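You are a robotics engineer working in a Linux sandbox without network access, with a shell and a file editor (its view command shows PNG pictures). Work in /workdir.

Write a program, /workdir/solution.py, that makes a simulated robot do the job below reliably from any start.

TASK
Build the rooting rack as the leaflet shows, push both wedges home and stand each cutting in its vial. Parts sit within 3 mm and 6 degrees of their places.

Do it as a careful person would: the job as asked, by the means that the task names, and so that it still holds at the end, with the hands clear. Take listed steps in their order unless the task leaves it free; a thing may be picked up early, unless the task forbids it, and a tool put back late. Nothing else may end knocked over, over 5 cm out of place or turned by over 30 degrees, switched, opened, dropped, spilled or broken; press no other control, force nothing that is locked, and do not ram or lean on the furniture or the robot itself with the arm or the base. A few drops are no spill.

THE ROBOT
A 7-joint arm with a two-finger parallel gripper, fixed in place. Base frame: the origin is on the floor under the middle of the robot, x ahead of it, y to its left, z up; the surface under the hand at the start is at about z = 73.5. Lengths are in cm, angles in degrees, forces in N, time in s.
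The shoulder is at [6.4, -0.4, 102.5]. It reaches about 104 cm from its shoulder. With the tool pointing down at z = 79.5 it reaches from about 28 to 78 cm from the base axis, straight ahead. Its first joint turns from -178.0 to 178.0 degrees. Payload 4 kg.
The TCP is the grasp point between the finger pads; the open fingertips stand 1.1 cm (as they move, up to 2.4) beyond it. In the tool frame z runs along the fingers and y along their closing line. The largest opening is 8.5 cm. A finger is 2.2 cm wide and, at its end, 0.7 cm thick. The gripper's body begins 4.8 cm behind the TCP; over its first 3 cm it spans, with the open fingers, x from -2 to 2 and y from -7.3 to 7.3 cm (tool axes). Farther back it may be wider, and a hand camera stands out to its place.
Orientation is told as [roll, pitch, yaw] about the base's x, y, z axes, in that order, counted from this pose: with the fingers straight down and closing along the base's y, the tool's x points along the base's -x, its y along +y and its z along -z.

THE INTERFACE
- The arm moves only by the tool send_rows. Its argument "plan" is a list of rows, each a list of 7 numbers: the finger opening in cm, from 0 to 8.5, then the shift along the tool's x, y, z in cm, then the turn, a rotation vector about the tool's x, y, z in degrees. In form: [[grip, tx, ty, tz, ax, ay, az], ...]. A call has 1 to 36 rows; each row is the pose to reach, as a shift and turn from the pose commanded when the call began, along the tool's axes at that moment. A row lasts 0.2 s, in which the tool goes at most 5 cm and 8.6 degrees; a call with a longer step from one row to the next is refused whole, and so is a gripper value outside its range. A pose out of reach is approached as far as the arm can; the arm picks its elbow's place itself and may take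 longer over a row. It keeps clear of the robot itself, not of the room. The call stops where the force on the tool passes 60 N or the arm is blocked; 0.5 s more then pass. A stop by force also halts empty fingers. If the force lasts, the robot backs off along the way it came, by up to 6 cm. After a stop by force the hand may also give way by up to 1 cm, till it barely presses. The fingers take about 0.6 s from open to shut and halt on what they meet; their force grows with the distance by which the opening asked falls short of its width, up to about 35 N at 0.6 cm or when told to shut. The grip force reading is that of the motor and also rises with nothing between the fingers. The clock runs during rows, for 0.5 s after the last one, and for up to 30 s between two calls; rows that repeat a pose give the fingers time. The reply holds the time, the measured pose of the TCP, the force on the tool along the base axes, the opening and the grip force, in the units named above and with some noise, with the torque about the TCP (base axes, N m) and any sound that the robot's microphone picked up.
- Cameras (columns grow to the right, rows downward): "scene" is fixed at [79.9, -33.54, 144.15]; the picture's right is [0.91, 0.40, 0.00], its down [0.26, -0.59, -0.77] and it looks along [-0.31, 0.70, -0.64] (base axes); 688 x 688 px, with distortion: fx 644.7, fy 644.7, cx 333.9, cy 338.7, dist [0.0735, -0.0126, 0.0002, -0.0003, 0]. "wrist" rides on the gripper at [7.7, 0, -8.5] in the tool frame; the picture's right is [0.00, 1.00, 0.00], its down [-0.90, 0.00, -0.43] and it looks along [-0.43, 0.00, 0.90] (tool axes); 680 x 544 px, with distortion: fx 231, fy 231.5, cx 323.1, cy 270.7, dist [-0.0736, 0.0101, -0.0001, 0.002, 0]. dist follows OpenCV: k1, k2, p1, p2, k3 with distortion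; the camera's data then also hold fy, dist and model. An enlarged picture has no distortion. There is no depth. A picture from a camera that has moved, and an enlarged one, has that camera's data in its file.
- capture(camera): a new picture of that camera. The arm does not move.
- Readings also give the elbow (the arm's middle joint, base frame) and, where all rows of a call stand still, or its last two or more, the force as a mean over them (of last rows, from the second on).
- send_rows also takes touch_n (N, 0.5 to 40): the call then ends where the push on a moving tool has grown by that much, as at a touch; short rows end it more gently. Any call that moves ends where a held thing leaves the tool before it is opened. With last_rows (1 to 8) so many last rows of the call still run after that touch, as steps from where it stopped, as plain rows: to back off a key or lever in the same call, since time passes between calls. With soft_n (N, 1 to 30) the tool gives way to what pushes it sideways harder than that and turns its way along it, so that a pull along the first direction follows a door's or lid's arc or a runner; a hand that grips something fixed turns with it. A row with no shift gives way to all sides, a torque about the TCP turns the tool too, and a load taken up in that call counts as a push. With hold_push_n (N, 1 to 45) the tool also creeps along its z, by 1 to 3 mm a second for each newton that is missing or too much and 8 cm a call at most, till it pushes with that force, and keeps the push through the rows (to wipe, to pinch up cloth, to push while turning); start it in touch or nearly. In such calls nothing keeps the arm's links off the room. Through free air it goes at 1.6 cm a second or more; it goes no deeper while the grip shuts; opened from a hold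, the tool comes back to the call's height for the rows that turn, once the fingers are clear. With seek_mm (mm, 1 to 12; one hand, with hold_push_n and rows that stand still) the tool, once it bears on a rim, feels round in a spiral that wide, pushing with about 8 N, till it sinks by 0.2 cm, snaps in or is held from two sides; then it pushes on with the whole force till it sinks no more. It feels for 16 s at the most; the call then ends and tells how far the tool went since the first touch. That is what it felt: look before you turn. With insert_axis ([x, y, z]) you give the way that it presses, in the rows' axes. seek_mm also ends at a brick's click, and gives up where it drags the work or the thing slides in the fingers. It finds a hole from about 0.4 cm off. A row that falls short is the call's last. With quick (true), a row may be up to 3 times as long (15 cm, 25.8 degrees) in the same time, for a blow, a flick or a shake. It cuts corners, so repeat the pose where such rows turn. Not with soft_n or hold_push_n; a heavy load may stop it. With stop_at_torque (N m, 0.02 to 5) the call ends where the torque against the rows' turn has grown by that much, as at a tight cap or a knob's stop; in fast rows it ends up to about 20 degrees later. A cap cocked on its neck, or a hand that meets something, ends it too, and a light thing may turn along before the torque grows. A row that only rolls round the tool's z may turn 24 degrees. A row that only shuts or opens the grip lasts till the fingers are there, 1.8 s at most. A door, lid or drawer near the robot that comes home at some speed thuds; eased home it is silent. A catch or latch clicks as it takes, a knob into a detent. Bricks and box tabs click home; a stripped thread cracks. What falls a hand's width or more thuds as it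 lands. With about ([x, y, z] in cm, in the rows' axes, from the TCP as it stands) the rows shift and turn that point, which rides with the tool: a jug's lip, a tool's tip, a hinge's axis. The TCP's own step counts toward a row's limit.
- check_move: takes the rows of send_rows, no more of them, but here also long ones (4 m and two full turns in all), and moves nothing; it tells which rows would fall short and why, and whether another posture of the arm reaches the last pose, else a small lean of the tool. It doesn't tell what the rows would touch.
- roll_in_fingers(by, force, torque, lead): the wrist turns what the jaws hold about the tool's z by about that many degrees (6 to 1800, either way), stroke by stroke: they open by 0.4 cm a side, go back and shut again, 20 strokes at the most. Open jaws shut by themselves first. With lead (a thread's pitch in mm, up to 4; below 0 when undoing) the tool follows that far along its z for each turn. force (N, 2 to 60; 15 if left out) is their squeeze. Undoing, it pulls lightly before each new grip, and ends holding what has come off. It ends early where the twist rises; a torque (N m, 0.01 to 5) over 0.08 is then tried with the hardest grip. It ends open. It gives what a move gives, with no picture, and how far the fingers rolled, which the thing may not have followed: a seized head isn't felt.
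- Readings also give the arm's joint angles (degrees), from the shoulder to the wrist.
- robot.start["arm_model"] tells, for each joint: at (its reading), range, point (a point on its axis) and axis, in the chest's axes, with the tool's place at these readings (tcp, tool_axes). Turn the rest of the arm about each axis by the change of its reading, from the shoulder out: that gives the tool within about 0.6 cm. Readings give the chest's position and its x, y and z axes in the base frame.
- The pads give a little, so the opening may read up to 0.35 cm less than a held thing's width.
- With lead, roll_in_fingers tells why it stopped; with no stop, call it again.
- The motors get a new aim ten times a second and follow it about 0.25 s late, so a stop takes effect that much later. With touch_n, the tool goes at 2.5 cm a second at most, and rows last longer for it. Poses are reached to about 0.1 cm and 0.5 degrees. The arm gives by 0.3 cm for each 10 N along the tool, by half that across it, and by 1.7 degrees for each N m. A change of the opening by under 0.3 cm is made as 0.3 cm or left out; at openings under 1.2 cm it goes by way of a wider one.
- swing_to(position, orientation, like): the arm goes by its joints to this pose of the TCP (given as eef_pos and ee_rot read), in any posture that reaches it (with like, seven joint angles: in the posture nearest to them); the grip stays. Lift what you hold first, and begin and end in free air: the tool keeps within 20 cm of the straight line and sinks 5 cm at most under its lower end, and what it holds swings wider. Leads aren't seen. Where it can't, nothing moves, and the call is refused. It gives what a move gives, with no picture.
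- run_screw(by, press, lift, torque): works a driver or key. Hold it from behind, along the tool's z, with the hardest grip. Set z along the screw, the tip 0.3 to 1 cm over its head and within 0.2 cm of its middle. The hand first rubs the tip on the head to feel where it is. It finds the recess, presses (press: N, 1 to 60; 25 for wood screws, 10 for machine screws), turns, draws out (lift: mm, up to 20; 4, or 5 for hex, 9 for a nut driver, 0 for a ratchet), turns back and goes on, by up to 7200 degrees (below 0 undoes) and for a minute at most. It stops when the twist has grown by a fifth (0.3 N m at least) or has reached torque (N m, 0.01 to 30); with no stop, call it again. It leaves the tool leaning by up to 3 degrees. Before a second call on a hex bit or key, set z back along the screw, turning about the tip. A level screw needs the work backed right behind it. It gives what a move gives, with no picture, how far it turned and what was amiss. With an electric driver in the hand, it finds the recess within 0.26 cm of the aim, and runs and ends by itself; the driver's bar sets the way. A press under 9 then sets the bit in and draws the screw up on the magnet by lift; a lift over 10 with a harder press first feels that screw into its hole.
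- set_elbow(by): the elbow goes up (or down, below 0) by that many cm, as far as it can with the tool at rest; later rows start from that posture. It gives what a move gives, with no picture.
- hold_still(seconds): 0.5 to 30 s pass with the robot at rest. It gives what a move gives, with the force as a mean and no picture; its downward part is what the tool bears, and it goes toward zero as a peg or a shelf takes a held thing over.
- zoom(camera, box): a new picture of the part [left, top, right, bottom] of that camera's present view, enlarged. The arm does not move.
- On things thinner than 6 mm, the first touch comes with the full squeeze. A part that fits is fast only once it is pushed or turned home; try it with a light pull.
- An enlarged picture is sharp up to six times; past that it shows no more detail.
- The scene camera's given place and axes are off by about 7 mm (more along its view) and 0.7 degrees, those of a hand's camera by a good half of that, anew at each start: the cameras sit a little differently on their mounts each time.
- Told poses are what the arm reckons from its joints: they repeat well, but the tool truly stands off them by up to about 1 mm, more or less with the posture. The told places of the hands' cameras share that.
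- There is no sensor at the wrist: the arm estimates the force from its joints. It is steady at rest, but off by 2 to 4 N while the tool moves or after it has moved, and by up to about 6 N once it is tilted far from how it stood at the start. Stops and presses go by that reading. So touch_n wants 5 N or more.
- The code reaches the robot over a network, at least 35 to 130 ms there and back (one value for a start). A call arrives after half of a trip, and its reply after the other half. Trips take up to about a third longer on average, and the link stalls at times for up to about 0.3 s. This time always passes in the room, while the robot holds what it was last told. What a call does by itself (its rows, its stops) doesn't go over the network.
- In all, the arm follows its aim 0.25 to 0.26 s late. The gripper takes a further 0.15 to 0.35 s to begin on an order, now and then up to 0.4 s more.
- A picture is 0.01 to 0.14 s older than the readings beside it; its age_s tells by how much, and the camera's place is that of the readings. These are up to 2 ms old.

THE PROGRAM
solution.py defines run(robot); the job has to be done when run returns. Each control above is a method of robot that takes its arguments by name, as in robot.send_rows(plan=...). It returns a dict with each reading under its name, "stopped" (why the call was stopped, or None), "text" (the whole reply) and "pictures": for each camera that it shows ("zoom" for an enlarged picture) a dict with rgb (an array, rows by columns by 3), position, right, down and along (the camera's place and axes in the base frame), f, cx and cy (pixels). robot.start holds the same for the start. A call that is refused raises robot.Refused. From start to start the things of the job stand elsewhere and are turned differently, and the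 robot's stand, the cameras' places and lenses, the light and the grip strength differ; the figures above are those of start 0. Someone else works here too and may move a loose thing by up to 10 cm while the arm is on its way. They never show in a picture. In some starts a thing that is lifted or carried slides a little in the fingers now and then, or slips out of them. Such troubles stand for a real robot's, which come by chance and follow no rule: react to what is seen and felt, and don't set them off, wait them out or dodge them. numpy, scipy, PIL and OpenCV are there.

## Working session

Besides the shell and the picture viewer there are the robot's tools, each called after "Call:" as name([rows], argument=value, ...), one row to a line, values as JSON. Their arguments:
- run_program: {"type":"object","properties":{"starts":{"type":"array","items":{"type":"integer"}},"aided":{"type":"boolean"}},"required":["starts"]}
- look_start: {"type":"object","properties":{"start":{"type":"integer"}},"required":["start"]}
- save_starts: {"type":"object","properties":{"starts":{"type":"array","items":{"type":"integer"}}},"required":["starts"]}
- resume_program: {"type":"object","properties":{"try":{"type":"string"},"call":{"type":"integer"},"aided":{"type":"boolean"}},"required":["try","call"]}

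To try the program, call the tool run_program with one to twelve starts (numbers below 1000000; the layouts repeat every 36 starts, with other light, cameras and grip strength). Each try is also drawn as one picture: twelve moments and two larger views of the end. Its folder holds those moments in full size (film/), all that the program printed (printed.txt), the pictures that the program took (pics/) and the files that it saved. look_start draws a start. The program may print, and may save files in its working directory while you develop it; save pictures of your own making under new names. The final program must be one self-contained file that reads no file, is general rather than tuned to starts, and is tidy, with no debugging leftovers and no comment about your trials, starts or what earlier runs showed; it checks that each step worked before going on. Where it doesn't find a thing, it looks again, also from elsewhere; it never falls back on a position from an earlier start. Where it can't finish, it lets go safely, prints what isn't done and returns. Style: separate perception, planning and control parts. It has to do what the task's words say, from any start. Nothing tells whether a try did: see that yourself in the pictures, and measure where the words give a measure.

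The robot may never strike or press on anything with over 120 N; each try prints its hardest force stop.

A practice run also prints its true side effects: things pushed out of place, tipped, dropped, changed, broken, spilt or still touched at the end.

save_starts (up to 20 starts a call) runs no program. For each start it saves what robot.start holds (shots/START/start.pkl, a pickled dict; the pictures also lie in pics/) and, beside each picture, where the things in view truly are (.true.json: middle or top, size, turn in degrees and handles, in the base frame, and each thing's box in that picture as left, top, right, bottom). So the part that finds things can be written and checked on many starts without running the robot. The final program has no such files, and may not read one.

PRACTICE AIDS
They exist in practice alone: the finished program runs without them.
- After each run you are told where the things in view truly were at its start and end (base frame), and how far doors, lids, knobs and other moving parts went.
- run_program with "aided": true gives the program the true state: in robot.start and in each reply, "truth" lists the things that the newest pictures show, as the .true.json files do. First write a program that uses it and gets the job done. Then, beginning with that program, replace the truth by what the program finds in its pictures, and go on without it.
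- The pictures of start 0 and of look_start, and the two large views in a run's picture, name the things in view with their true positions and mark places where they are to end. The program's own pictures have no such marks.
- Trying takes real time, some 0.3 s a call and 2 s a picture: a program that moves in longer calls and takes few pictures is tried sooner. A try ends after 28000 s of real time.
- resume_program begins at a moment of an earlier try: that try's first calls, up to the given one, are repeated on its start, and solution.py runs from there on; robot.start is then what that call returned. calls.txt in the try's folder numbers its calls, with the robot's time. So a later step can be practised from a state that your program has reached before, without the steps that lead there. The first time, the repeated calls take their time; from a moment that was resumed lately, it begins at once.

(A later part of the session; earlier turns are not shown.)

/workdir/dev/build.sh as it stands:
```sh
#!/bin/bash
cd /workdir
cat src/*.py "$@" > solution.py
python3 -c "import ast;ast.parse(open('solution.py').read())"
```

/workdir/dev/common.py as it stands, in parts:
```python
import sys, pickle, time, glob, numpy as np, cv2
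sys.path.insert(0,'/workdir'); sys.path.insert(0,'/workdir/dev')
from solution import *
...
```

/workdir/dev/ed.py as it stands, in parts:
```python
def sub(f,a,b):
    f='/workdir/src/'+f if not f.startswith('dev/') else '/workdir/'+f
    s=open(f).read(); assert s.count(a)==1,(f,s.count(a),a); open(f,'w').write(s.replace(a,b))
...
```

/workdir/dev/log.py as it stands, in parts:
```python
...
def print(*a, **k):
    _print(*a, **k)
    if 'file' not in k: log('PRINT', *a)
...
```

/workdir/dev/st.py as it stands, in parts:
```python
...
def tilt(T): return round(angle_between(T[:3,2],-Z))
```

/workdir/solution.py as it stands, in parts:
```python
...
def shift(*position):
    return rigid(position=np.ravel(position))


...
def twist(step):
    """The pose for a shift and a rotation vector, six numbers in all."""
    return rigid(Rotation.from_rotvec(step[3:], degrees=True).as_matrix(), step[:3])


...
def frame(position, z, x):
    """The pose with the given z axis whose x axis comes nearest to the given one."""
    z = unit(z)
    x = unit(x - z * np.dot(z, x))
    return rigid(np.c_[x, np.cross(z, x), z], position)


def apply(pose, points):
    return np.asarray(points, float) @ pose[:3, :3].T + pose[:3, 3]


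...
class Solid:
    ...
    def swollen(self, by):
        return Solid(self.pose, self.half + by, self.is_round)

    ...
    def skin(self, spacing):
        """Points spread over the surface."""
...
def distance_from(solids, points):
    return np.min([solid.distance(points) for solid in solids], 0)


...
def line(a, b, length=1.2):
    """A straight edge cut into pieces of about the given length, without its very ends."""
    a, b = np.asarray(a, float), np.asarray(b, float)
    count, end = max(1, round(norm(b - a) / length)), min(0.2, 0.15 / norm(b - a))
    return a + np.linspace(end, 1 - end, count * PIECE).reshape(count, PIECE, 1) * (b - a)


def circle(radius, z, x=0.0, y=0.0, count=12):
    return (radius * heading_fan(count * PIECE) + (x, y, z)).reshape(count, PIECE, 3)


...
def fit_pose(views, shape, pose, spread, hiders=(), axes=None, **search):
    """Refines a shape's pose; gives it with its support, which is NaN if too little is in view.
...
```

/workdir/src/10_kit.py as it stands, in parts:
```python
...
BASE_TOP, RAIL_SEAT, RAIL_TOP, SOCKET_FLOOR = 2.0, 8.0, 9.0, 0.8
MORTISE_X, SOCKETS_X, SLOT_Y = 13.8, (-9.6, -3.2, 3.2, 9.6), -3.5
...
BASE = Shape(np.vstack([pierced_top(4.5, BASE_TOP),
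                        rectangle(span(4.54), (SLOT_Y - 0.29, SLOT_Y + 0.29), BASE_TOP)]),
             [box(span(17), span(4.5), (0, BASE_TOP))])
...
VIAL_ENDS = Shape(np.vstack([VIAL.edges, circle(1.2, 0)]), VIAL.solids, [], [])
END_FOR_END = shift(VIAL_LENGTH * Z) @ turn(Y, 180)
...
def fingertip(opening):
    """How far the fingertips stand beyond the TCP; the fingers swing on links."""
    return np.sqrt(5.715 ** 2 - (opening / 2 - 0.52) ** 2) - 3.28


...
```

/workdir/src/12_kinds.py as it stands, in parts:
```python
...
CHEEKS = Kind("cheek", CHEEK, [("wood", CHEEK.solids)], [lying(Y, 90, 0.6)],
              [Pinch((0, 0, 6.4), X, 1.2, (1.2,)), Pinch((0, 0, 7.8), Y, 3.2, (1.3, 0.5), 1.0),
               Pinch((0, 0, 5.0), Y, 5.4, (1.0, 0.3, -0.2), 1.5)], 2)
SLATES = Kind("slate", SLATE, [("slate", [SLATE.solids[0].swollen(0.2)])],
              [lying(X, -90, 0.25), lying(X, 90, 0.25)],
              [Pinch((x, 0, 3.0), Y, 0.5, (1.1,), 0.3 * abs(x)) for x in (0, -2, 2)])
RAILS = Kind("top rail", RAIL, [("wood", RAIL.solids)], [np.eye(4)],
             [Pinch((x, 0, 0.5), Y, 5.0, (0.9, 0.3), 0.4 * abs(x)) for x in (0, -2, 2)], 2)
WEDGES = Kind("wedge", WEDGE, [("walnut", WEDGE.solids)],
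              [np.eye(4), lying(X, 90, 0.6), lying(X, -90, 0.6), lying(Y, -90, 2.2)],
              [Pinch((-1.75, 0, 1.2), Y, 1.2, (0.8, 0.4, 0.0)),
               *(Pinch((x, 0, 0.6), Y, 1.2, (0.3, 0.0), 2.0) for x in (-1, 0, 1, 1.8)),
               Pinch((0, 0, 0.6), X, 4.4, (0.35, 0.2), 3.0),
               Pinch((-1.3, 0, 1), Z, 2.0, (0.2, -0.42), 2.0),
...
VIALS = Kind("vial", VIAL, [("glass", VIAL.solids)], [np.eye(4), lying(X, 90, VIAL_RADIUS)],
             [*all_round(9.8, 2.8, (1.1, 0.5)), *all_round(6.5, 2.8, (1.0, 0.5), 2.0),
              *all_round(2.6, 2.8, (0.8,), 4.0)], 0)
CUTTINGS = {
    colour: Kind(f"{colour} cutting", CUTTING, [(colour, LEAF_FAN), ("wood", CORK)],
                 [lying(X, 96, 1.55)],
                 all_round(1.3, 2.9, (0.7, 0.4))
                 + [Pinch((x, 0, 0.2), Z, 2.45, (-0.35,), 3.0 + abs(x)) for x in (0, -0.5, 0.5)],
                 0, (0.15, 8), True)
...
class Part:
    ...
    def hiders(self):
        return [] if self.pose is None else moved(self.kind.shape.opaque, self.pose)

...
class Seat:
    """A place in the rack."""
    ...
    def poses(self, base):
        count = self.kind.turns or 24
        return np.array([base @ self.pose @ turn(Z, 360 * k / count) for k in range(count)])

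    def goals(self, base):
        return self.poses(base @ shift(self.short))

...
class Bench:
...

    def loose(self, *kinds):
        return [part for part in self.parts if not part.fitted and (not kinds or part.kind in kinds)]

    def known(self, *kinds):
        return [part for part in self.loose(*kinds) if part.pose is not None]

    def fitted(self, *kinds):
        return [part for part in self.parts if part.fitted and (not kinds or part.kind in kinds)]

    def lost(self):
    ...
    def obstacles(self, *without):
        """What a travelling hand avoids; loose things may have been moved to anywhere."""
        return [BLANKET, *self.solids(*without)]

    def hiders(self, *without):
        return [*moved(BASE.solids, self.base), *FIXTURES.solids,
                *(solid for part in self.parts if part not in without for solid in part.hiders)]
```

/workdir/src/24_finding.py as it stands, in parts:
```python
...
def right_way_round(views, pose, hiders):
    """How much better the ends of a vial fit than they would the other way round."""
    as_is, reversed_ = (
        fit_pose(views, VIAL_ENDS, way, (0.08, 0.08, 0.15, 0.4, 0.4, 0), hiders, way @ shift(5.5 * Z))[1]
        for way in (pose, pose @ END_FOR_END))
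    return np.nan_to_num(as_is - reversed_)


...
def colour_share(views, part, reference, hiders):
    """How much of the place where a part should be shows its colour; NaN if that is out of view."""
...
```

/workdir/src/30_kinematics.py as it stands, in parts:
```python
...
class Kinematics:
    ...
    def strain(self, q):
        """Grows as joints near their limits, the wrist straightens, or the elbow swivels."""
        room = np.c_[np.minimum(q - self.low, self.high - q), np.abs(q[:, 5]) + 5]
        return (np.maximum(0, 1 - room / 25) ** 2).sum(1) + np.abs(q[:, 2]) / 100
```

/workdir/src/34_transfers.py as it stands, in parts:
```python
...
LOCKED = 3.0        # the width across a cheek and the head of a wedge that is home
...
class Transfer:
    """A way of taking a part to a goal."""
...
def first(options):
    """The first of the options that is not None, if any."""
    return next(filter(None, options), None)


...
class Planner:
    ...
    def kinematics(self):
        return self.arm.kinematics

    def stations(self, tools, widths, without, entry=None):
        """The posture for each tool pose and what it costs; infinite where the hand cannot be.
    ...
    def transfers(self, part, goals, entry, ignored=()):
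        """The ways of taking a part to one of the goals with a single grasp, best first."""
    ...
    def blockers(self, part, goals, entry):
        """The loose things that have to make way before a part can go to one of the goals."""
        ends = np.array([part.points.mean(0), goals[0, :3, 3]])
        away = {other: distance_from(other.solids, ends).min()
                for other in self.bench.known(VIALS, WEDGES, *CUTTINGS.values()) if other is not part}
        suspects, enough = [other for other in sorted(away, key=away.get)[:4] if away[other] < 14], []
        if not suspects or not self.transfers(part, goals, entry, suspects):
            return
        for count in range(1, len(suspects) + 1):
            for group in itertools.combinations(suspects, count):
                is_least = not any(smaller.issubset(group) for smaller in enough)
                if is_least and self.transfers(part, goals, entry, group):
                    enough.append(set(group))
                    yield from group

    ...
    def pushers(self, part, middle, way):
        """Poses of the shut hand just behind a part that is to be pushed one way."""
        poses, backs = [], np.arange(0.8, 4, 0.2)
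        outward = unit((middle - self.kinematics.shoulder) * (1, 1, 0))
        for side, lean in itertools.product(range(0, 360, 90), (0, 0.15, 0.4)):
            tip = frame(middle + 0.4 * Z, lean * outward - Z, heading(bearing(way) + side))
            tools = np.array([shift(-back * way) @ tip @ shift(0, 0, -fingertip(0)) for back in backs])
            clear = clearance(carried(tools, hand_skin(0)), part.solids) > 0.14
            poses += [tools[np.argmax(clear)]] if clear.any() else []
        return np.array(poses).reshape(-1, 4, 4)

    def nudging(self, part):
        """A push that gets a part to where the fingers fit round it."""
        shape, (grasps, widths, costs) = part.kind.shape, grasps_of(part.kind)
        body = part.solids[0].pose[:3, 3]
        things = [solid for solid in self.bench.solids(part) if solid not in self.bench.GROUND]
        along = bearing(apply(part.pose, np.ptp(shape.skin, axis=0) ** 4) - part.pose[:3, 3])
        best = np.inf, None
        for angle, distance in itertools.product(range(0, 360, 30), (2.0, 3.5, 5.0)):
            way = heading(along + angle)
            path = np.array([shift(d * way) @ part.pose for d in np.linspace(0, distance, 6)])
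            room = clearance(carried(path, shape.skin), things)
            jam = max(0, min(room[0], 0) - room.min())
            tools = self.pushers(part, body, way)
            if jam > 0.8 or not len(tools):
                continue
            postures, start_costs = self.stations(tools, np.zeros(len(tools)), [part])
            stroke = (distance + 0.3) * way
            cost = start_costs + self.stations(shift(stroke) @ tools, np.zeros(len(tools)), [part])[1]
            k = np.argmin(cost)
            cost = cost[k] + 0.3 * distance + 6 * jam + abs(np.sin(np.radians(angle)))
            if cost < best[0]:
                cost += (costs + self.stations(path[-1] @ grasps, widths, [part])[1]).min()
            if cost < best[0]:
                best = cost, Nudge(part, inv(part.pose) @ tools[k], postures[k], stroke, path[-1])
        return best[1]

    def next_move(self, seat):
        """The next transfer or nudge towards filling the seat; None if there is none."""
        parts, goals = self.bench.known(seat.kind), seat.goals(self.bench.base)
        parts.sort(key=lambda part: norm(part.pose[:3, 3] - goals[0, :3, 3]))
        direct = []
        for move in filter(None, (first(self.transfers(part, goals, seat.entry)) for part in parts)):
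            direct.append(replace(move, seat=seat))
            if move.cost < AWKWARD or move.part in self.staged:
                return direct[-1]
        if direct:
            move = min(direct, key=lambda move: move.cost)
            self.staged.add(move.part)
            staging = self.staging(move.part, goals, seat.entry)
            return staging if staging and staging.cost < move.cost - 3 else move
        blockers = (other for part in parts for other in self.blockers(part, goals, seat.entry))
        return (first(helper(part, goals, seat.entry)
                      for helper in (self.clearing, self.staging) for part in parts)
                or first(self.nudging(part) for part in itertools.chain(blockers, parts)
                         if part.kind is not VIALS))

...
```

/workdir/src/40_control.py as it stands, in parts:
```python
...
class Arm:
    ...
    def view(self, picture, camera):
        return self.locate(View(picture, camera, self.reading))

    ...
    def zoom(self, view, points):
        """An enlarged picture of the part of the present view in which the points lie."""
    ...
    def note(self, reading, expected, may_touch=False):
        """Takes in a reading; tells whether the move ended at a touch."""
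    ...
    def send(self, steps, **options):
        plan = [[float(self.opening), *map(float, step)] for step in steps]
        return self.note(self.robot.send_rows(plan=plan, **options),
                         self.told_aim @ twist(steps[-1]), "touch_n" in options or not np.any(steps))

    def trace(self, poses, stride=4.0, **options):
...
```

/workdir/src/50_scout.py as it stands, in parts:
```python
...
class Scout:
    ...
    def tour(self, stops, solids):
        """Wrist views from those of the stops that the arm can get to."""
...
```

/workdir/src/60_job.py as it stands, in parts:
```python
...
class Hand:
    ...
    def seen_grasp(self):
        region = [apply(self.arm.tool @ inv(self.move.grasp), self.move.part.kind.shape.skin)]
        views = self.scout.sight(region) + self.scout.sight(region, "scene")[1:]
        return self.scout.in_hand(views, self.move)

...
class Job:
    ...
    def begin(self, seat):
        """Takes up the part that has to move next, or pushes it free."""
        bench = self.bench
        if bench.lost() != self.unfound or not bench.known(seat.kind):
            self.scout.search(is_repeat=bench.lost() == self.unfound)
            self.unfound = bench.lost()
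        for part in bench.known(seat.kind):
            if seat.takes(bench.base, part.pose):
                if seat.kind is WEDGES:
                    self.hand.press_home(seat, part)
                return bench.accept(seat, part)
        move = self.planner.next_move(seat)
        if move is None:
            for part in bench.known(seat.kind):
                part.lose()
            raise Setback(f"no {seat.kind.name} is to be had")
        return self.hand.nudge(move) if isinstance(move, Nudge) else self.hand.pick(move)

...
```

```bash
cd /workdir; (OMP_NUM_THREADS=1 dev/py dev/t_find.py | cut -c1-230 | awk '{print $1,$7,$8,$9,$10,$11,$12,$13,$14,$15}') & (cat src/00_geometry.py src/22_board.py src/26_leaflet.py); wait; awk 'length>100{print FILENAME": "FNR": "length}' src/*.py | wc -l; awk 'length>100{print FILENAME":"FNR":"$0}' src/*.py | cut -c1-140
```

```text
"""Builds the rooting rack: cheeks, slate, top rail, wedges, vials and cuttings, in that order.

Lengths are in cm and angles in degrees. Poses are 4 x 4 matrices in the board frame: its origin
lies on the work board under the middle of the rack, x runs along the rack to the right, y away
from the robot and z up.
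"""
import itertools
from contextlib import suppress
from dataclasses import dataclass, field, replace
from functools import cached_property, lru_cache

import cv2
import numpy as np
from numpy.linalg import inv, norm
from scipy import ndimage
from scipy.sparse.csgraph import dijkstra
from scipy.spatial.transform import Rotation

# ==================================================================================================
# Geometry
# ==================================================================================================

X, Y, Z = np.eye(3)


def unit(v):
    v = np.asarray(v, float)
    return v / (norm(v, axis=-1, keepdims=True) + 1e-12)


def rigid(rotation=np.eye(3), position=(0, 0, 0)):
    pose = np.eye(4)
    pose[:3, :3], pose[:3, 3] = rotation, position
    return pose


def shift(*position):
    return rigid(position=np.ravel(position))


def turn(axis, angle):
    return rigid(Rotation.from_rotvec(unit(axis) * angle, degrees=True).as_matrix())


def twist(step):
    """The pose for a shift and a rotation vector, six numbers in all."""
    return rigid(Rotation.from_rotvec(step[3:], degrees=True).as_matrix(), step[:3])


def untwist(pose):
    return np.r_[pose[:3, 3], Rotation.from_matrix(pose[:3, :3]).as_rotvec(degrees=True)]


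def frame(position, z, x):
    """The pose with the given z axis whose x axis comes nearest to the given one."""
    z = unit(z)
    x = unit(x - z * np.dot(z, x))
    return rigid(np.c_[x, np.cross(z, x), z], position)


def apply(pose, points):
    return np.asarray(points, float) @ pose[:3, :3].T + pose[:3, 3]


def heading(angle):
    return np.array([np.cos(np.radians(angle)), np.sin(np.radians(angle)), 0.0])


def bearing(v):
    return np.degrees(np.arctan2(v[1], v[0]))


def wrapped(angle):
    return (angle + 180) % 360 - 180


def angle_between(a, b):
    return np.degrees(np.arccos(np.clip(np.dot(unit(a), unit(b)), -1, 1)))


def gap(a, b):
    """The distance and the angle between two poses."""
    step = untwist(inv(a) @ b)
    return norm(step[:3]), norm(step[3:])


class Solid:
    """A box, or a cylinder about its own z axis."""

    def __init__(self, pose, half, is_round=False):
        self.pose, self.half, self.is_round = pose, np.asarray(half, float), is_round

    def moved(self, pose):
        return Solid(pose @ self.pose, self.half, self.is_round)

    def swollen(self, by):
        return Solid(self.pose, self.half + by, self.is_round)

    @cached_property
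    def inverse(self):
        return inv(self.pose)

    def distance(self, points):
        """Signed distance of points from the surface."""
        q = np.abs(apply(self.inverse, points))
        if self.is_round:
            out = np.stack([np.hypot(q[..., 0], q[..., 1]), q[..., 2]], -1) - self.half[1:]
        else:
            out = q - self.half
        return norm(np.maximum(out, 0), axis=-1) + np.minimum(out.max(-1), 0)

    def hides(self, eye, points):
        """Which of the points (one to a row) lie behind this solid as seen from the eye."""
        rays, to_centre = points - eye, self.pose[:3, 3] - eye
        hidden = (np.maximum(rays @ to_centre, 0) ** 2 >= np.einsum("ij,ij->i", rays, rays)
                  * (to_centre @ to_centre - self.half @ self.half))
        origin, half = apply(self.inverse, eye), self.half - 0.03
        ray = rays[hidden] @ self.inverse[:3, :3].T + 1e-9
        a, b = (-half - origin) / ray, (half - origin) / ray
        enter, leave = np.minimum(a, b).max(1), np.maximum(a, b).min(1)
        if self.is_round:
            square = (ray[:, :2] ** 2).sum(1)
            nearest = -(ray[:, :2] @ origin[:2]) / square
            room = nearest ** 2 - (origin[:2] @ origin[:2] - half[0] ** 2) / square
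            chord = np.where(room > 0, np.sqrt(np.abs(room)), -1)
            enter, leave = np.maximum(enter, nearest - chord), np.minimum(leave, nearest + chord)
        hidden[hidden] = (enter < leave) & (enter < 1) & (leave > 0)
        return hidden

    def skin(self, spacing):
        """Points spread over the surface."""
        ticks = [np.linspace(-h, h, int(np.ceil(2 * h / spacing)) + 1) for h in self.half]
        if self.is_round:
            count = max(6, int(2 * np.pi * self.half[0] / spacing) + 1)
            ring = self.half[0] * heading_fan(count)
            points = np.vstack([ring + z * Z for z in ticks[2]] + [ticks[2][[0, -1], None] * Z])
        else:
            points = np.stack(np.meshgrid(*ticks), -1).reshape(-1, 3)
            points = points[(np.abs(points) > self.half - 1e-6).any(1)]
        return apply(self.pose, points)


def heading_fan(count):
    return np.array([heading(a) for a in np.arange(count) * 360 / count])


def moved(solids, pose):
    return [solid.moved(pose) for solid in solids]


def distance_from(solids, points):
    return np.min([solid.distance(points) for solid in solids], 0)


def box(x, y, z):
    """A box between the given (low, high) bounds."""
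    bounds = np.array([x, y, z], float)
    return Solid(shift(bounds.mean(1)), np.abs(bounds[:, 1] - bounds[:, 0]) / 2)


def post(radius, z, x=0.0, y=0.0):
    return Solid(shift(x, y, np.mean(z)), (radius, radius, (z[1] - z[0]) / 2), True)


def span(half):
    return -half, half


PIECE = 7  # points to a piece of edge


def line(a, b, length=1.2):
    """A straight edge cut into pieces of about the given length, without its very ends."""
    a, b = np.asarray(a, float), np.asarray(b, float)
    count, end = max(1, round(norm(b - a) / length)), min(0.2, 0.15 / norm(b - a))
    return a + np.linspace(end, 1 - end, count * PIECE).reshape(count, PIECE, 1) * (b - a)


def circle(radius, z, x=0.0, y=0.0, count=12):
    return (radius * heading_fan(count * PIECE) + (x, y, z)).reshape(count, PIECE, 3)


def outline(corners, length=1.2):
    return np.vstack([line(a, b, length) for a, b in zip(corners, np.roll(corners, -1, 0))])


def rectangle(x, y, z, length=1.2):
    corners = [(x[0], y[0], z), (x[1], y[0], z), (x[1], y[1], z), (x[0], y[1], z)]
    return outline(np.array(corners), length)


def prism(corners, half_depth, length=1.2):
    """The edges of a flat figure extruded to both sides by the vector half_depth."""
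    corners = np.array(corners, float)
    return np.vstack([outline(corners + half_depth, length), outline(corners - half_depth, length)]
                     + [line(c - half_depth, c + half_depth, length) for c in corners])


def block(x, half_y, z, length=0.6):
    """The edges of a box."""
    corners = (x[0], 0, z[0]), (x[1], 0, z[0]), (x[1], 0, z[1]), (x[0], 0, z[1])
    return prism(corners, half_y * Y, length)


@dataclass
class Shape:
    """A rigid thing in its own frame."""
    edges: np.ndarray                            # pieces of its sharp edges
    solids: list                                 # the room that it takes up
    rods: list = field(default_factory=list)     # (radius, from z, to z) of its round sides
    opaque: list = None                          # the solids that hide things; all, if not given

    def __post_init__(self):
        self.opaque = self.solids if self.opaque is None else self.opaque
        self.skin = np.vstack([solid.skin(0.7) for solid in self.solids])

    def pieces(self, eye):
        """The edges and, as seen from the eye, the contours of the round sides."""
        pieces, away = [self.edges], norm(eye[:2])
        for radius, low, high in self.rods:
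            if away > 1.2 * radius:
                for side in span(np.degrees(np.arccos(radius / away))):
                    foot = radius * heading(bearing(eye) + side)
                    pieces.append(line(foot + low * Z, foot + high * Z, 0.7))
        return np.vstack(pieces)


# ==================================================================================================
# Perception: the work board and the wrist camera's true mount
# ==================================================================================================

def greenness(rgb):
    """A hue measure that shade leaves alone: high on the board and on glass, low on wood."""
    return np.log((rgb[..., 1] + 6) / (rgb[..., 0] + 6))


def ground_grid(x, y, z, cell):
    xs, ys = np.arange(x[0], x[1] + 1e-6, cell), np.arange(y[0], y[1] + 1e-6, cell)
    return np.stack([*np.meshgrid(xs, ys), np.full((len(ys), len(xs)), float(z))], -1)


def guess_board(views):
    """The board's rough pose in the robot's frame, from its pattern of green and wood."""
    cell, best = 0.8, (-np.inf, None)
    ground = ground_grid((-60, 140), (-130, 130), BOARD_HEIGHT + 1, cell)
    maps = []
    for view in views:
        seen, hue = view.shows(ground), sample(greenness(view.rgb), view.project(ground))
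        local = [cv2.blur(np.float32(a), (21, 21)) for a in (hue * seen, seen)]
        maps.append(np.clip(hue - local[0] / (local[1] + 1e-3), -0.12, 0.12) * seen)
    evidence, patch = np.float32(sum(maps)), ground_grid(span(52), span(52), 0.5, cell)
    wood = [*BASE.solids, box(span(17), (-20, -15), (0, 2)), *FIXTURES.solids]
    plan = np.where(box(BOARD_X, BOARD_Y, span(2)).distance(patch) < 0, 1.0, -1.0)
    plan[np.min([solid.distance(patch) for solid in wood], 0) < 0] = -1.0
    plan = np.float32(plan - cv2.blur(plan, (21, 21)))
    middle = (len(plan) - 1) / 2
    for yaw in range(0, 360, 2):
        spin = cv2.getRotationMatrix2D((middle, middle), -yaw, 1)
        match = cv2.filter2D(evidence, -1, cv2.warpAffine(plan, spin, plan.shape))
        match[ground @ heading(yaw + 90) < 30] = -np.inf  # the rack faces the robot
        at = np.unravel_index(np.argmax(match), match.shape)
        if match[at] > best[0]:
            best = match[at], shift(*ground[at][:2], BOARD_HEIGHT) @ turn(Z, yaw)
    return best[1]


LANDMARKS = Shape(np.vstack([BASE.edges, FIXTURES.edges, apply(RAIL_REST, pierced_top(2.5, 1.0))]),
                  [*BASE.solids, *FIXTURES.solids, RAIL.solids[0].moved(RAIL_REST),
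                   *(s.moved(rest) for rest in CHEEK_RESTS for s in CHEEK.solids)])


def calibrate(views):
    """Fits the board's pose and the camera's mount at once, to wrist views from all round.

    Gives the correction to either, and the support.
    """
    def corrections(x):
        return twist(np.r_[x[:3], 0, 0, x[3]]), twist(x[4:])

    def sighting(view, pieces):
        def curves(x):
            board, mount = corrections(x)
            return apply(inv(view.camera @ mount) @ board, pieces)
        return view, curves

    shown = [(view, visible_pieces(view, LANDMARKS, np.eye(4))) for view in views]
    x, support = align([sighting(view, pieces) for view, pieces in shown if len(pieces)],
                       [0.4] * 10, guesses=30, rounds=4)
    return *corrections(x), support


def scene_mount(views):
    """The correction to the scene camera's pose."""
    seen, _ = fit_pose(views, LANDMARKS, np.eye(4), (0.9, 0.9, 0.9, 0.6, 0.6, 0.6), rounds=4)
    return inv(seen @ views[0].camera) @ views[0].camera


# ==================================================================================================
# Perception: the leaflet
# ==================================================================================================

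LEAF_HUES = {"purple": (-0.3, 0.45), "green": (0.45, -0.4), "red": (-0.8, 0), "yellow": (0, -0.8)}


def find_leaflet(views, reference):
    """The leaflet's pose, from where its lower rim parts paper from table, and the support."""
    def rim(margin):
        return np.array([(x, -margin, 0) for x in range(-20, 21, 4)]
                        + [(x, y, 0) for x in span(21 + margin) for y in range(1, 14, 3)])

    poses = np.array([shift(x, y, 0) @ turn(Z, yaw) @ LEAFLET_LEAN for x, y, yaw in
                      itertools.product(range(-20, 21), range(9, 24), range(-30, 31, 3))])
    inside, outside, votes = carried(poses, rim(-0.8)), carried(poses, rim(0.9)), 0
    for view in views:
        wood = colour_map(view, "wood", reference)
        contrast = sample(wood, view.project(outside)) - sample(wood, view.project(inside))
        votes += (contrast * view.shows(inside) * view.shows(outside)).sum(1)
    pose = poses[np.argmax(votes)]
    return fit_pose(views, LEAFLET, pose, (0.6, 0.6, 0.1, 0.5, 0, 1.5),
                    axes=frame(pose[:3, 3], Z, pose[:3, 0]))


def read_leaflet(views, leaflet):
    """The leaves' colours from left to right in the drawing of the finished rack; None if unclear."""
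    band = ground_grid(span(6), (6.6, 8.6), 0, 0.08)
    points = apply(leaflet, band)
    votes = {colour: np.zeros(band.shape[1]) for colour in LEAF_HUES}
    for view in views:
        if view.shows(points).all():
            light = np.log(sample(view.rgb, view.project(points)) + 4)
            hue = np.diff(light - np.percentile(light, 80, axis=(0, 1)), axis=2)
            for colour, expected in LEAF_HUES.items():
                likeness = np.maximum(0, unit(hue) @ unit(expected) - 0.85)
                votes[colour] += (likeness * (hue ** 2).sum(2)).sum(0)
    places = {colour: band[0, np.argmax(ndimage.gaussian_filter1d(vote, 5)), 0]
              for colour, vote in votes.items()}
    order = sorted(places, key=places.get)
    steps = np.diff([places[colour] for colour in order])
    return order if steps.min() > max(1.0, 0.5 * steps.max()) else None


0/ w:0.77/0.1/0 w:0.69/0.1/0 w:0.22/34.5/100@13,-25 v:0.47/0.1/0 v:0.46/0.1/0 v:0.45/0.3/178 v:0.35/0.1/0 v:0.21/19.0/90@-12,-25 22
1/ w:0.71/0.1/0 w:0.65/0.1/0 w:0.35/41.6/51@55,-27 v:0.55/0.1/0 v:0.50/0.1/0 v:0.47/0.1/179 v:0.46/0.1/0 v:0.20/15.1/90@-14,-25 22
2/ w:0.72/0.1/-0 w:0.70/0.1/0 w:0.21/24.7/95@-53,-25 v:0.39/0.1/0 v:0.37/0.1/0 v:0.37/0.1/0 v:0.30/0.1/0 v:0.25/74.1/90@53,-25 24
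3/ w:0.67/0.1/-1 w:0.63/0.1/0 w:0.28/20.1/36@54,-27 v:0.36/0.1/0 v:0.35/0.1/0 v:0.33/0.1/0 v:0.30/0.1/0 v:0.17/15.0/90@-15,-25 26
5/ w:0.77/0.1/0 w:0.72/0.1/1 w:0.42/18.2/-20@54,-27 v:0.49/0.1/0 v:0.47/0.1/0 v:0.43/0.1/0 v:0.39/0.1/0 v:0.24/41.3/90@22,-25 24
6/ w:0.74/0.1/-0 w:0.71/0.1/-0 w:0.37/13.9/-55@34,-8 v:0.43/0.1/0 v:0.41/0.1/0 v:0.41/0.1/0 v:0.41/0.1/0 v:0.20/16.1/90@-6,-25 24
8/ w:0.77/0.1/0 w:0.73/0.1/0 w:0.25/33.0/-93@18,-25 v:0.40/0.1/0 v:0.39/0.1/0 v:0.39/0.1/0 v:0.37/0.1/0 v:0.23/17.6/90@-12,-25 24
12 w:0.74/0.1/-0 w:0.70/0.2/0 w:0.41/41.3/-147@55,-27 v:0.50/0.1/0 v:0.49/0.2/0 v:0.48/0.1/0 v:0.45/0.1/0 v:0.27/15.6/90@-11,-25 22
14 w:0.64/0.1/-1 w:0.65/0.1/0 w:0.27/23.2/-4@-48,-27 v:0.37/0.1/0 v:0.36/0.1/0 v:0.35/0.1/0 v:0.35/0.1/0 v:0.19/14.9/90@-19,-25 22
15 w:0.79/0.1/1 w:0.79/0.1/0 w:0.37/54.5/17@52,-24 v:0.54/0.1/0 v:0.47/0.1/0 v:0.45/0.2/180 v:0.43/0.1/0 v:0.22/17.1/90@-14,-25 21
19 w:0.76/0.1/-0 w:0.65/0.2/1 w:0.27/24.1/-59@-22,-25 v:0.57/0.1/0 v:0.52/0.1/0 v:0.46/0.1/0 v:0.44/0.1/0 v:0.25/15.3/90@-13,-25 21
22 w:0.70/0.0/-1 w:0.66/0.1/-0 w:0.25/8.4/-167@21,-25 v:0.47/0.2/0 v:0.44/0.1/0 v:0.41/0.1/0 v:0.36/0.1/0 v:0.15/56.7/90@20,-26 21
24 w:0.68/0.1/-1 w:0.67/0.1/0 w:0.42/50.2/-153@34,-16 v:0.45/0.1/0 v:0.44/0.1/0 v:0.43/0.2/180 v:0.39/0.2/0 v:0.28/20.4/90@4,10 22
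39
src/10_kit.py:38:# A cheek's origin is amid its lower shoulders, a cutting's under its collar, the others' underneath.
src/10_kit.py:58:    np.vstack([circle(r, z) for r, z in ((1.4, 11), (1.2, 11), (1.08, 10.89), (1.08, 0.4), (1.4, 0.2))]),
src/12_kinds.py:120:        Seat("slate", SLATES, shift(0, SLOT_Y, SOCKET_FLOOR), (BASE_TOP - SOCKET_FLOOR) * Z, [2 * Z]),
src/12_kinds.py:150:        return [part for part in self.parts if not part.fitted and (not kinds or part.kind in kinds)]
src/24_finding.py:26:    light = np.log((cv2.GaussianBlur(view.rgb, (0, 0), 0.7) + 4) / (reference + 4), dtype=np.float32)
src/24_finding.py:150:        fit_pose(views, VIAL_ENDS, way, (0.08, 0.08, 0.15, 0.4, 0.4, 0), hiders, way @ shift(5.5 * Z))[1]
src/24_finding.py:156:    """Fits a gripped part, which may have slid along the pads and swung about their closing line."""
src/24_finding.py:189:    points = apply(part.pose, np.vstack([solid.swollen(-0.5 * solid.half).skin(0.4) for solid in solids]))
src/26_leaflet.py:27:    """The leaves' colours from left to right in the drawing of the finished rack; None if unclear."""
src/30_kinematics.py:43:            rates = np.concatenate([np.cross(axes, poses[:, None, :3, 3] - points), lever * axes], 2)
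src/32_paths.py:82:    """A tool pose with the camera towards the given bearing and the fingers leaning away from it."""
src/34_transfers.py:96:        usable = (tilt < 82) & (np.abs(tools[:, 2, 1]) < (0.3 if entry is None else 1)) & (mishaps < 3)
src/34_transfers.py:101:            ways = [(0 * Z, 0)] + ([] if entry is None else [(entry / 2, 0), (entry, 0), (0 * Z, 3)])
src/34_transfers.py:113:            q, reached = self.kinematics.follow(above, postures[at], 6, tolerance=1.0 if entry is None else 0.1)
src/34_transfers.py:116:            cost = (4 * (1 - room) ** 2 + (tilt[at] / 50) ** 2 + (tilt[at] / 70) ** 10 + 2 * mishaps[at]
src/34_transfers.py:154:            found += [Transfer(part, grasps[k[i]], widths[k[i]], goals[j[i]], picks[k[i]], places[i],
src/34_transfers.py:164:        needed = [*BASE.solids, *(solid for other in self.bench.loose(CHEEKS, SLATES, RAILS, WEDGES, VIALS)
src/34_transfers.py:167:                 - 0.3 * np.abs(norm((places - self.kinematics.shoulder)[:, :2], axis=1) - 50).clip(10))
src/34_transfers.py:194:                for other in self.bench.known(VIALS, WEDGES, *CUTTINGS.values()) if other is not part}
src/34_transfers.py:195:        suspects, enough = [other for other in sorted(away, key=away.get)[:4] if away[other] < 14], []
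src/34_transfers.py:214:            return np.array([self.stations(pose @ grasps, widths, [part], entry)[1] for pose in poses])
src/34_transfers.py:231:            self.bench.base @ seat.pose @ frame((-0.7, 0, 0.95 + 0.6 * abs(lean)), lean * Y - Z, side * Y)
src/34_transfers.py:232:            @ shift(0, 0, -fingertip(LOCKED)) for lean in np.linspace(-0.6, 0.6, 9) for side in (1, -1)])
src/34_transfers.py:243:            tools = np.array([shift(-back * way) @ tip @ shift(0, 0, -fingertip(0)) for back in backs])
src/34_transfers.py:265:            cost = start_costs + self.stations(shift(stroke) @ tools, np.zeros(len(tools)), [part])[1]
src/34_transfers.py:279:        for move in filter(None, (first(self.transfers(part, goals, seat.entry)) for part in parts)):
src/40_control.py:69:        return self.view(self.robot.zoom(camera=view.name, box=bounds)["pictures"]["zoom"], view.name)
src/40_control.py:86:                         self.told_aim @ twist(steps[-1]), "touch_n" in options or not np.any(steps))
src/50_scout.py:8:          ((31, -8, 20), 90, -10), ((38, -9, 20), 0, 5), ((8, -11, 23), 0, 20), ((-22, -9, 22), 0, 12)]
src/50_scout.py:34:        views = [arm.view(picture, camera) for camera, picture in arm.robot.start["pictures"].items()]
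src/50_scout.py:104:        views = self.tour([(place + aside, *stance) for place, *stance in stops], self.bench.obstacles())
src/50_scout.py:124:        share = colour_share(views, Part(part.kind, pose), self.bench.reference, self.bench.hiders(part))
src/50_scout.py:153:        flattened = tool @ np.diag([1, self.arm.width / move.width if part.kind.is_soft else 1, 1, 1])
src/50_scout.py:192:            return fit_pose(views, part.kind.shape, pose, scale * spread, bench.hiders(part), **search)
src/60_job.py:53:        """The same pose, raised till hand and load are clear of everything loose, and its posture."""
src/60_job.py:102:        if not (arm.feels_something and -0.3 < move.width - arm.width < 0.5 + 0.4 * part.kind.is_soft):
src/60_job.py:117:        """Finds a way on with the grasp that the hand has, or else a way of putting the load down."""
src/60_job.py:144:        return self.arm.feels_something or self.arm.hold == "light" and self.seen_grasp() is not None
src/60_job.py:337:        undone = [seat.name for seat in self.seats if not seat.part] if self.seats else ["everything"]
```

```bash
cd /workdir; cp -r src /tmp/src_before_tidy; python3 - <<'E'
import sys; sys.path.insert(0,'/workdir/dev')
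from ed import *
sub('10_kit.py',"# A cheek's origin is amid its lower shoulders, a cutting's under its collar, the others' underneath.",
"# Origins: a cheek's amid its lower shoulders, a cutting's under its collar, the others' underneath.")
sub('10_kit.py','''    np.vstack([circle(r, z) for r, z in ((1.4, 11), (1.2, 11), (1.08, 10.89), (1.08, 0.4), (1.4, 0.2))]),
''','''    np.vstack([circle(r, z)
               for r, z in ((1.4, 11), (1.2, 11), (1.08, 10.89), (1.08, 0.4), (1.4, 0.2))]),
''')
sub('12_kinds.py','''        Seat("slate", SLATES, shift(0, SLOT_Y, SOCKET_FLOOR), (BASE_TOP - SOCKET_FLOOR) * Z, [2 * Z]),
''','''        Seat("slate", SLATES, shift(0, SLOT_Y, SOCKET_FLOOR), (BASE_TOP - SOCKET_FLOOR) * Z,
             [2 * Z]),
''')
sub('12_kinds.py','''        return [part for part in self.parts if not part.fitted and (not kinds or part.kind in kinds)]
''','''        return [part for part in self.of(kinds) if not part.fitted]
''')
sub('12_kinds.py','''    def loose(self, *kinds):
''','''    def of(self, kinds):
        return [part for part in self.parts if not kinds or part.kind in kinds]

    def loose(self, *kinds):
''')
sub('12_kinds.py','''        return [part for part in self.parts if part.fitted and (not kinds or part.kind in kinds)]
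''','''        return [part for part in self.of(kinds) if part.fitted]
''')
sub('24_finding.py','''    light = np.log((cv2.GaussianBlur(view.rgb, (0, 0), 0.7) + 4) / (reference + 4), dtype=np.float32)
''','''    smooth = cv2.GaussianBlur(view.rgb, (0, 0), 0.7)
    light = np.log((smooth + 4) / (reference + 4), dtype=np.float32)
''')
sub('24_finding.py','''    as_is, reversed_ = (
        fit_pose(views, VIAL_ENDS, way, (0.08, 0.08, 0.15, 0.4, 0.4, 0), hiders, way @ shift(5.5 * Z))[1]
        for way in (pose, pose @ END_FOR_END))
''','''    spread = 0.08, 0.08, 0.15, 0.4, 0.4, 0
    as_is, reversed_ = (fit_pose(views, VIAL_ENDS, way, spread, hiders, way @ shift(5.5 * Z))[1]
                        for way in (pose, pose @ END_FOR_END))
''')
sub('24_finding.py','"""Fits a gripped part, which may have slid along the pads and swung about their closing line."""','"""Fits a gripped part, which may have slid along the pads and swung between them."""')
sub('24_finding.py','''    points = apply(part.pose, np.vstack([solid.swollen(-0.5 * solid.half).skin(0.4) for solid in solids]))
''','''    core = np.vstack([solid.swollen(-0.5 * solid.half).skin(0.4) for solid in solids])
    points = apply(part.pose, core)
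''')
sub('26_leaflet.py','''"""The leaves' colours from left to right in the drawing of the finished rack; None if unclear."""''','''"""The leaves' colours, left to right, in the drawing of the finished rack; None if unclear."""''')
sub('30_kinematics.py','''            rates = np.concatenate([np.cross(axes, poses[:, None, :3, 3] - points), lever * axes], 2)
''','''            rates = np.dstack([np.cross(axes, poses[:, None, :3, 3] - points), lever * axes])
''')
sub('32_paths.py','"""A tool pose with the camera towards the given bearing and the fingers leaning away from it."""','"""A tool pose with the camera towards a bearing and the fingers leaning away from it."""')
sub('34_transfers.py','''        usable = (tilt < 82) & (np.abs(tools[:, 2, 1]) < (0.3 if entry is None else 1)) & (mishaps < 3)
        solids = self.bench.solids(*without)
''','''        ways, skew, shortfall = [(0 * Z, 0)], 0.3, 1.0
        if entry is not None:
            ways, skew, shortfall = [*ways, (entry / 2, 0), (entry, 0), (0 * Z, 3)], 1.0, 0.1
        usable = (tilt < 82) & (np.abs(tools[:, 2, 1]) < skew) & (mishaps < 3)
        solids = self.bench.solids(*without)
''')
sub('34_transfers.py','''            ways = [(0 * Z, 0)] + ([] if entry is None else [(entry / 2, 0), (entry, 0), (0 * Z, 3)])
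''','')
sub('34_transfers.py','tolerance=1.0 if entry is None else 0.1)','tolerance=shortfall)')
sub('34_transfers.py','''            cost = (4 * (1 - room) ** 2 + (tilt[at] / 50) ** 2 + (tilt[at] / 70) ** 10 + 2 * mishaps[at]
                    + self.kinematics.strain(postures[at]) + self.kinematics.strain(q))
''','''            cost = (4 * (1 - room) ** 2 + (tilt[at] / 50) ** 2 + (tilt[at] / 70) ** 10
                    + self.kinematics.strain(postures[at]) + self.kinematics.strain(q)
                    + 2 * mishaps[at])
''')
sub('34_transfers.py','''            found += [Transfer(part, grasps[k[i]], widths[k[i]], goals[j[i]], picks[k[i]], places[i],
                               total[i]) for i in np.flatnonzero(np.isfinite(total))]
''','''            found += [Transfer(part, grasps[k[i]], widths[k[i]], goals[j[i]], picks[k[i]],
                               places[i], total[i]) for i in np.flatnonzero(np.isfinite(total))]
''')
sub('34_transfers.py','''        needed = [*BASE.solids, *(solid for other in self.bench.loose(CHEEKS, SLATES, RAILS, WEDGES, VIALS)
                                  if other is not part for solid in other.solids)]
        merit = (0.5 * np.minimum(distance_from(needed, places + Z), 10)
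                 - 0.3 * np.abs(norm((places - self.kinematics.shoulder)[:, :2], axis=1) - 50).clip(10))
''','''        waiting = self.bench.loose(CHEEKS, SLATES, RAILS, WEDGES, VIALS)
        needed = [*BASE.solids, *(s for other in waiting if other is not part for s in other.solids)]
        stretch = norm((places - self.kinematics.shoulder)[:, :2], axis=1)
        merit = (0.5 * np.minimum(distance_from(needed, places + Z), 10)
                 - 0.3 * np.abs(stretch - 50).clip(10))
''')
sub('34_transfers.py','''        away = {other: distance_from(other.solids, ends).min()
                for other in self.bench.known(VIALS, WEDGES, *CUTTINGS.values()) if other is not part}
        suspects, enough = [other for other in sorted(away, key=away.get)[:4] if away[other] < 14], []
''','''        away = {other: distance_from(other.solids, ends).min()
                for other in self.bench.known(VIALS, WEDGES, *CUTTINGS.values())
                if other is not part}
        suspects = [other for other in sorted(away, key=away.get)[:4] if away[other] < 14]
        enough = []
''')
sub('34_transfers.py','''            return np.array([self.stations(pose @ grasps, widths, [part], entry)[1] for pose in poses])
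''','''            return np.array([self.stations(pose @ grasps, widths, [part], entry)[1]
                             for pose in poses])
''')
sub('34_transfers.py','''        tools = np.array([
            self.bench.base @ seat.pose @ frame((-0.7, 0, 0.95 + 0.6 * abs(lean)), lean * Y - Z, side * Y)
            @ shift(0, 0, -fingertip(LOCKED)) for lean in np.linspace(-0.6, 0.6, 9) for side in (1, -1)])
''','''        tips = np.array([frame((-0.7, 0, 0.95 + 0.6 * abs(lean)), lean * Y - Z, side * Y)
                         for lean in np.linspace(-0.6, 0.6, 9) for side in (1, -1)])
        tools = self.bench.base @ seat.pose @ tips @ shift(0, 0, -fingertip(LOCKED))
''')
sub('34_transfers.py','''            tools = np.array([shift(-back * way) @ tip @ shift(0, 0, -fingertip(0)) for back in backs])
''','''            tools = np.array([shift(-back * way) @ tip for back in backs]) @ shift(-fingertip(0) * Z)
''')
sub('34_transfers.py','''            postures, start_costs = self.stations(tools, np.zeros(len(tools)), [part])
            stroke = (distance + 0.3) * way
            cost = start_costs + self.stations(shift(stroke) @ tools, np.zeros(len(tools)), [part])[1]
''','''            shut, stroke = np.zeros(len(tools)), (distance + 0.3) * way
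            postures, start_costs = self.stations(tools, shut, [part])
            cost = start_costs + self.stations(shift(stroke) @ tools, shut, [part])[1]
''')
sub('34_transfers.py','''        direct = []
        for move in filter(None, (first(self.transfers(part, goals, seat.entry)) for part in parts)):
''','''        direct, moves = [], (first(self.transfers(part, goals, seat.entry)) for part in parts)
        for move in filter(None, moves):
''')
sub('40_control.py','''        return self.view(self.robot.zoom(camera=view.name, box=bounds)["pictures"]["zoom"], view.name)
''','''        picture = self.robot.zoom(camera=view.name, box=bounds)["pictures"]["zoom"]
        return self.view(picture, view.name)
''')
sub('40_control.py','''        return self.note(self.robot.send_rows(plan=plan, **options),
                         self.told_aim @ twist(steps[-1]), "touch_n" in options or not np.any(steps))
''','''        return self.note(self.robot.send_rows(plan=plan, **options), self.told_aim @ twist(steps[-1]),
                         may_touch="touch_n" in options or not np.any(steps))
'''.replace('''self.note(self.robot.send_rows(plan=plan, **options), self.told_aim''','''self.note(reading, self.told_aim''').replace('        return self.note','        reading = self.robot.send_rows(plan=plan, **options)\n        return self.note'))
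sub('50_scout.py','''          ((31, -8, 20), 90, -10), ((38, -9, 20), 0, 5), ((8, -11, 23), 0, 20), ((-22, -9, 22), 0, 12)]
''','''          ((31, -8, 20), 90, -10), ((38, -9, 20), 0, 5), ((8, -11, 23), 0, 20),
          ((-22, -9, 22), 0, 12)]
''')
sub('50_scout.py','''        views = [arm.view(picture, camera) for camera, picture in arm.robot.start["pictures"].items()]
''','''        pictures = arm.robot.start["pictures"]
        views = [arm.view(picture, camera) for camera, picture in pictures.items()]
''')
sub('50_scout.py','''        views = self.tour([(place + aside, *stance) for place, *stance in stops], self.bench.obstacles())
''','''        views = self.tour([(place + aside, *stance) for place, *stance in stops],
                          self.bench.obstacles())
''')
sub('50_scout.py','''        share = colour_share(views, Part(part.kind, pose), self.bench.reference, self.bench.hiders(part))
''','''        bench = self.bench
        share = colour_share(views, Part(part.kind, pose), bench.reference, bench.hiders(part))
''')
sub('50_scout.py','''        flattened = tool @ np.diag([1, self.arm.width / move.width if part.kind.is_soft else 1, 1, 1])
''','''        squash = self.arm.width / move.width if part.kind.is_soft else 1
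        flattened = tool @ np.diag([1, squash, 1, 1])
''')
sub('50_scout.py','''            return fit_pose(views, part.kind.shape, pose, scale * spread, bench.hiders(part), **search)
''','''            return fit_pose(views, part.kind.shape, pose, scale * spread, bench.hiders(part),
                            **search)
''')
sub('60_job.py','"""The same pose, raised till hand and load are clear of everything loose, and its posture."""','"""The pose raised till hand and load are clear of everything loose, and its posture."""')
sub('60_job.py','''        if not (arm.feels_something and -0.3 < move.width - arm.width < 0.5 + 0.4 * part.kind.is_soft):
''','''        give = 0.9 if part.kind.is_soft else 0.5
        if not (arm.feels_something and -0.3 < move.width - arm.width < give):
''')
sub('60_job.py','"""Finds a way on with the grasp that the hand has, or else a way of putting the load down."""','"""Finds a way on with the grasp that the hand has, or else one to put the load down."""')
sub('60_job.py','''        return self.arm.feels_something or self.arm.hold == "light" and self.seen_grasp() is not None
''','''        return (self.arm.feels_something
                or self.arm.hold == "light" and self.seen_grasp() is not None)
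''')
sub('60_job.py','''        undone = [seat.name for seat in self.seats if not seat.part] if self.seats else ["everything"]
        print("Not done:", ", ".join(undone) or "nothing")
''','''        undone = ", ".join(seat.name for seat in self.seats if not seat.part) or "nothing"
        print("Not done:", undone if self.seats else "everything")
''')
sub('34_transfers.py','''        needed = [*BASE.solids, *(s for other in waiting if other is not part for s in other.solids)]
''','''        needed = BASE.solids + [s for other in waiting if other is not part for s in other.solids]
''')
sub('34_transfers.py','''            tools = np.array([shift(-back * way) @ tip for back in backs]) @ shift(-fingertip(0) * Z)
''','''            tools = np.array([shift(-back * way) for back in backs]) @ tip @ shift(-fingertip(0) * Z)
''')
E
sed -i 's/            tools = np.array(\[shift(-back \* way) for back in backs\]) @ tip @ shift(-fingertip(0) \* Z)/            tools = backed @ tip @ shift(0, 0, -fingertip(0))/; s/        poses, backs = \[\], np.arange(0.8, 4, 0.2)/        poses, backed = [], np.array([shift(-back * way) for back in np.arange(0.8, 4, 0.2)])/' src/34_transfers.py
awk 'length>100{print FILENAME":"FNR":"$0}' src/*.py | cut -c1-140; dev/build.sh; python3 -m pyflakes solution.py 2>&1 | head; python3 - <<'E'
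import re,ast
s=open('/workdir/solution.py').read(); t=ast.parse(s)
names=[n.name for n in ast.walk(t) if isinstance(n,(ast.FunctionDef,ast.ClassDef))]+[x.id for n in t.body if isinstance(n,ast.Assign) for tt in n.targets for x in ast.walk(tt) if isinstance(x,ast.Name)]
print([n for n in names if len(re.findall(r'\b'+n+r'\b',s))<2])
E
cat dev/t_plan2.py
```

```text
python3.13: No module named pyflakes
['__post_init__']
from t_plan import *
class A2(Arm):
    q=None; w=8.5
    joints=property(lambda s:s.q); width=property(lambda s:s.w)
    def travel(s,posture,points,solids):
        t=time.time(); r=plan_route(s.kinematics,s.q,posture,points,solids); t=time.time()-t
        if r is not None and (len(r)>3 or t>2): s.out.append(f'(r{len(r)} {t:.0f}s)')
        if r is None: s.out.append('**NOWAY**'); s.bad=(s.q,posture,points,solids); BAD.append((s.kinematics,*s.bad))
        s.q=posture
BAD=[]
def sim(s,verbose=True):
    arm,bench=scene(s); arm.__class__=A2; P=Planner(arm,bench); H=Hand(arm,bench,None,P); out=arm.out=[]; t0=time.time(); K=arm.kinematics
    arm.q=lookout(K,leaning(*SURVEY[-1]),hand_skin(8.5),[BLANKET])
    def up(tool,q): arm.q=H.over(tool,K.follow(tool[None],q[None])[0][0])[1]
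    for seat in rack_seats(list(CUTTINGS)):
        for k in range(8):
            m=P.next_move(seat)
            if m is None: out.append(f'**{seat.name} FAIL**'); break
            if isinstance(m,Nudge):
                arm.w=0; H.go_over(shift(3.5*Z)@m.part.pose@m.tool,m.posture)
                out.append(f'<nudge {m.part.kind.name[:3]} {m.stroke[:2].round(1)}>'); m.part.pose=m.goal; continue
            arm.w=m.width+PLAY; H.go_over(shift(3.5*Z)@m.part.pose@m.grasp,m.pick)
            d=f'{tilt(m.part.pose@m.grasp)}/{tilt(m.goal@m.grasp)}'+('v' if (m.goal@m.grasp)[2,0]<-0.6 else '')
            if verbose or not m.seat: out.append(f'{seat.name.split()[-1][:2]}{d}' if m.seat else f'[{m.part.kind.name[:3]} {m.width}]')
            if m.cost>8: out.append(f'!{m.part.kind.name[:3]}{m.cost:.0f}')
            H.move=m; arm.w=m.width; up(m.part.pose@m.grasp,m.pick); m.part.pose=None
            H.go_over(shift(m.seat.entry+Z if m.seat else 0*Z)@m.goal@m.grasp,m.place)
            H.move=None; arm.w=m.width+PLAY; up(m.goal@m.grasp@shift(0,0,-3),m.place)
            m.part.pose=m.goal
            if m.seat and seat.kind is WEDGES:
                pl=P.pressing(seat,m.part); out.append(f'p{tilt(pl[0])}' if pl else '**NOPRESS**')
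                if pl: arm.w=6.0; H.go_over(*pl)
            if m.seat: bench.accept(seat,m.part); break
        else: out.append(f'**{seat.name} LOOP**')
    print(s,' '.join(out),round(time.time()-t0),flush=True)
if __name__=='__main__':
    for s in map(int,sys.argv[1:]): sim(s,bool(os.environ.get('V')))
    for K,q0,q1,pts,sol in BAD[:4]:
        po=K.forward(np.array([q0,q1]))[0]; print(q0.round(),q1.round(),po[:,:3,3],po[:,:3,2],clearance(carried(po,pts),sol,3.0),arm_clearance(K,np.array([q0,q1]),sol))
```

```bash
cd /workdir; dev/build.sh dev/log.py; df -h /workdir | tail -1
```

```text
/dev/vda        252G   14G   68G  17% /
```

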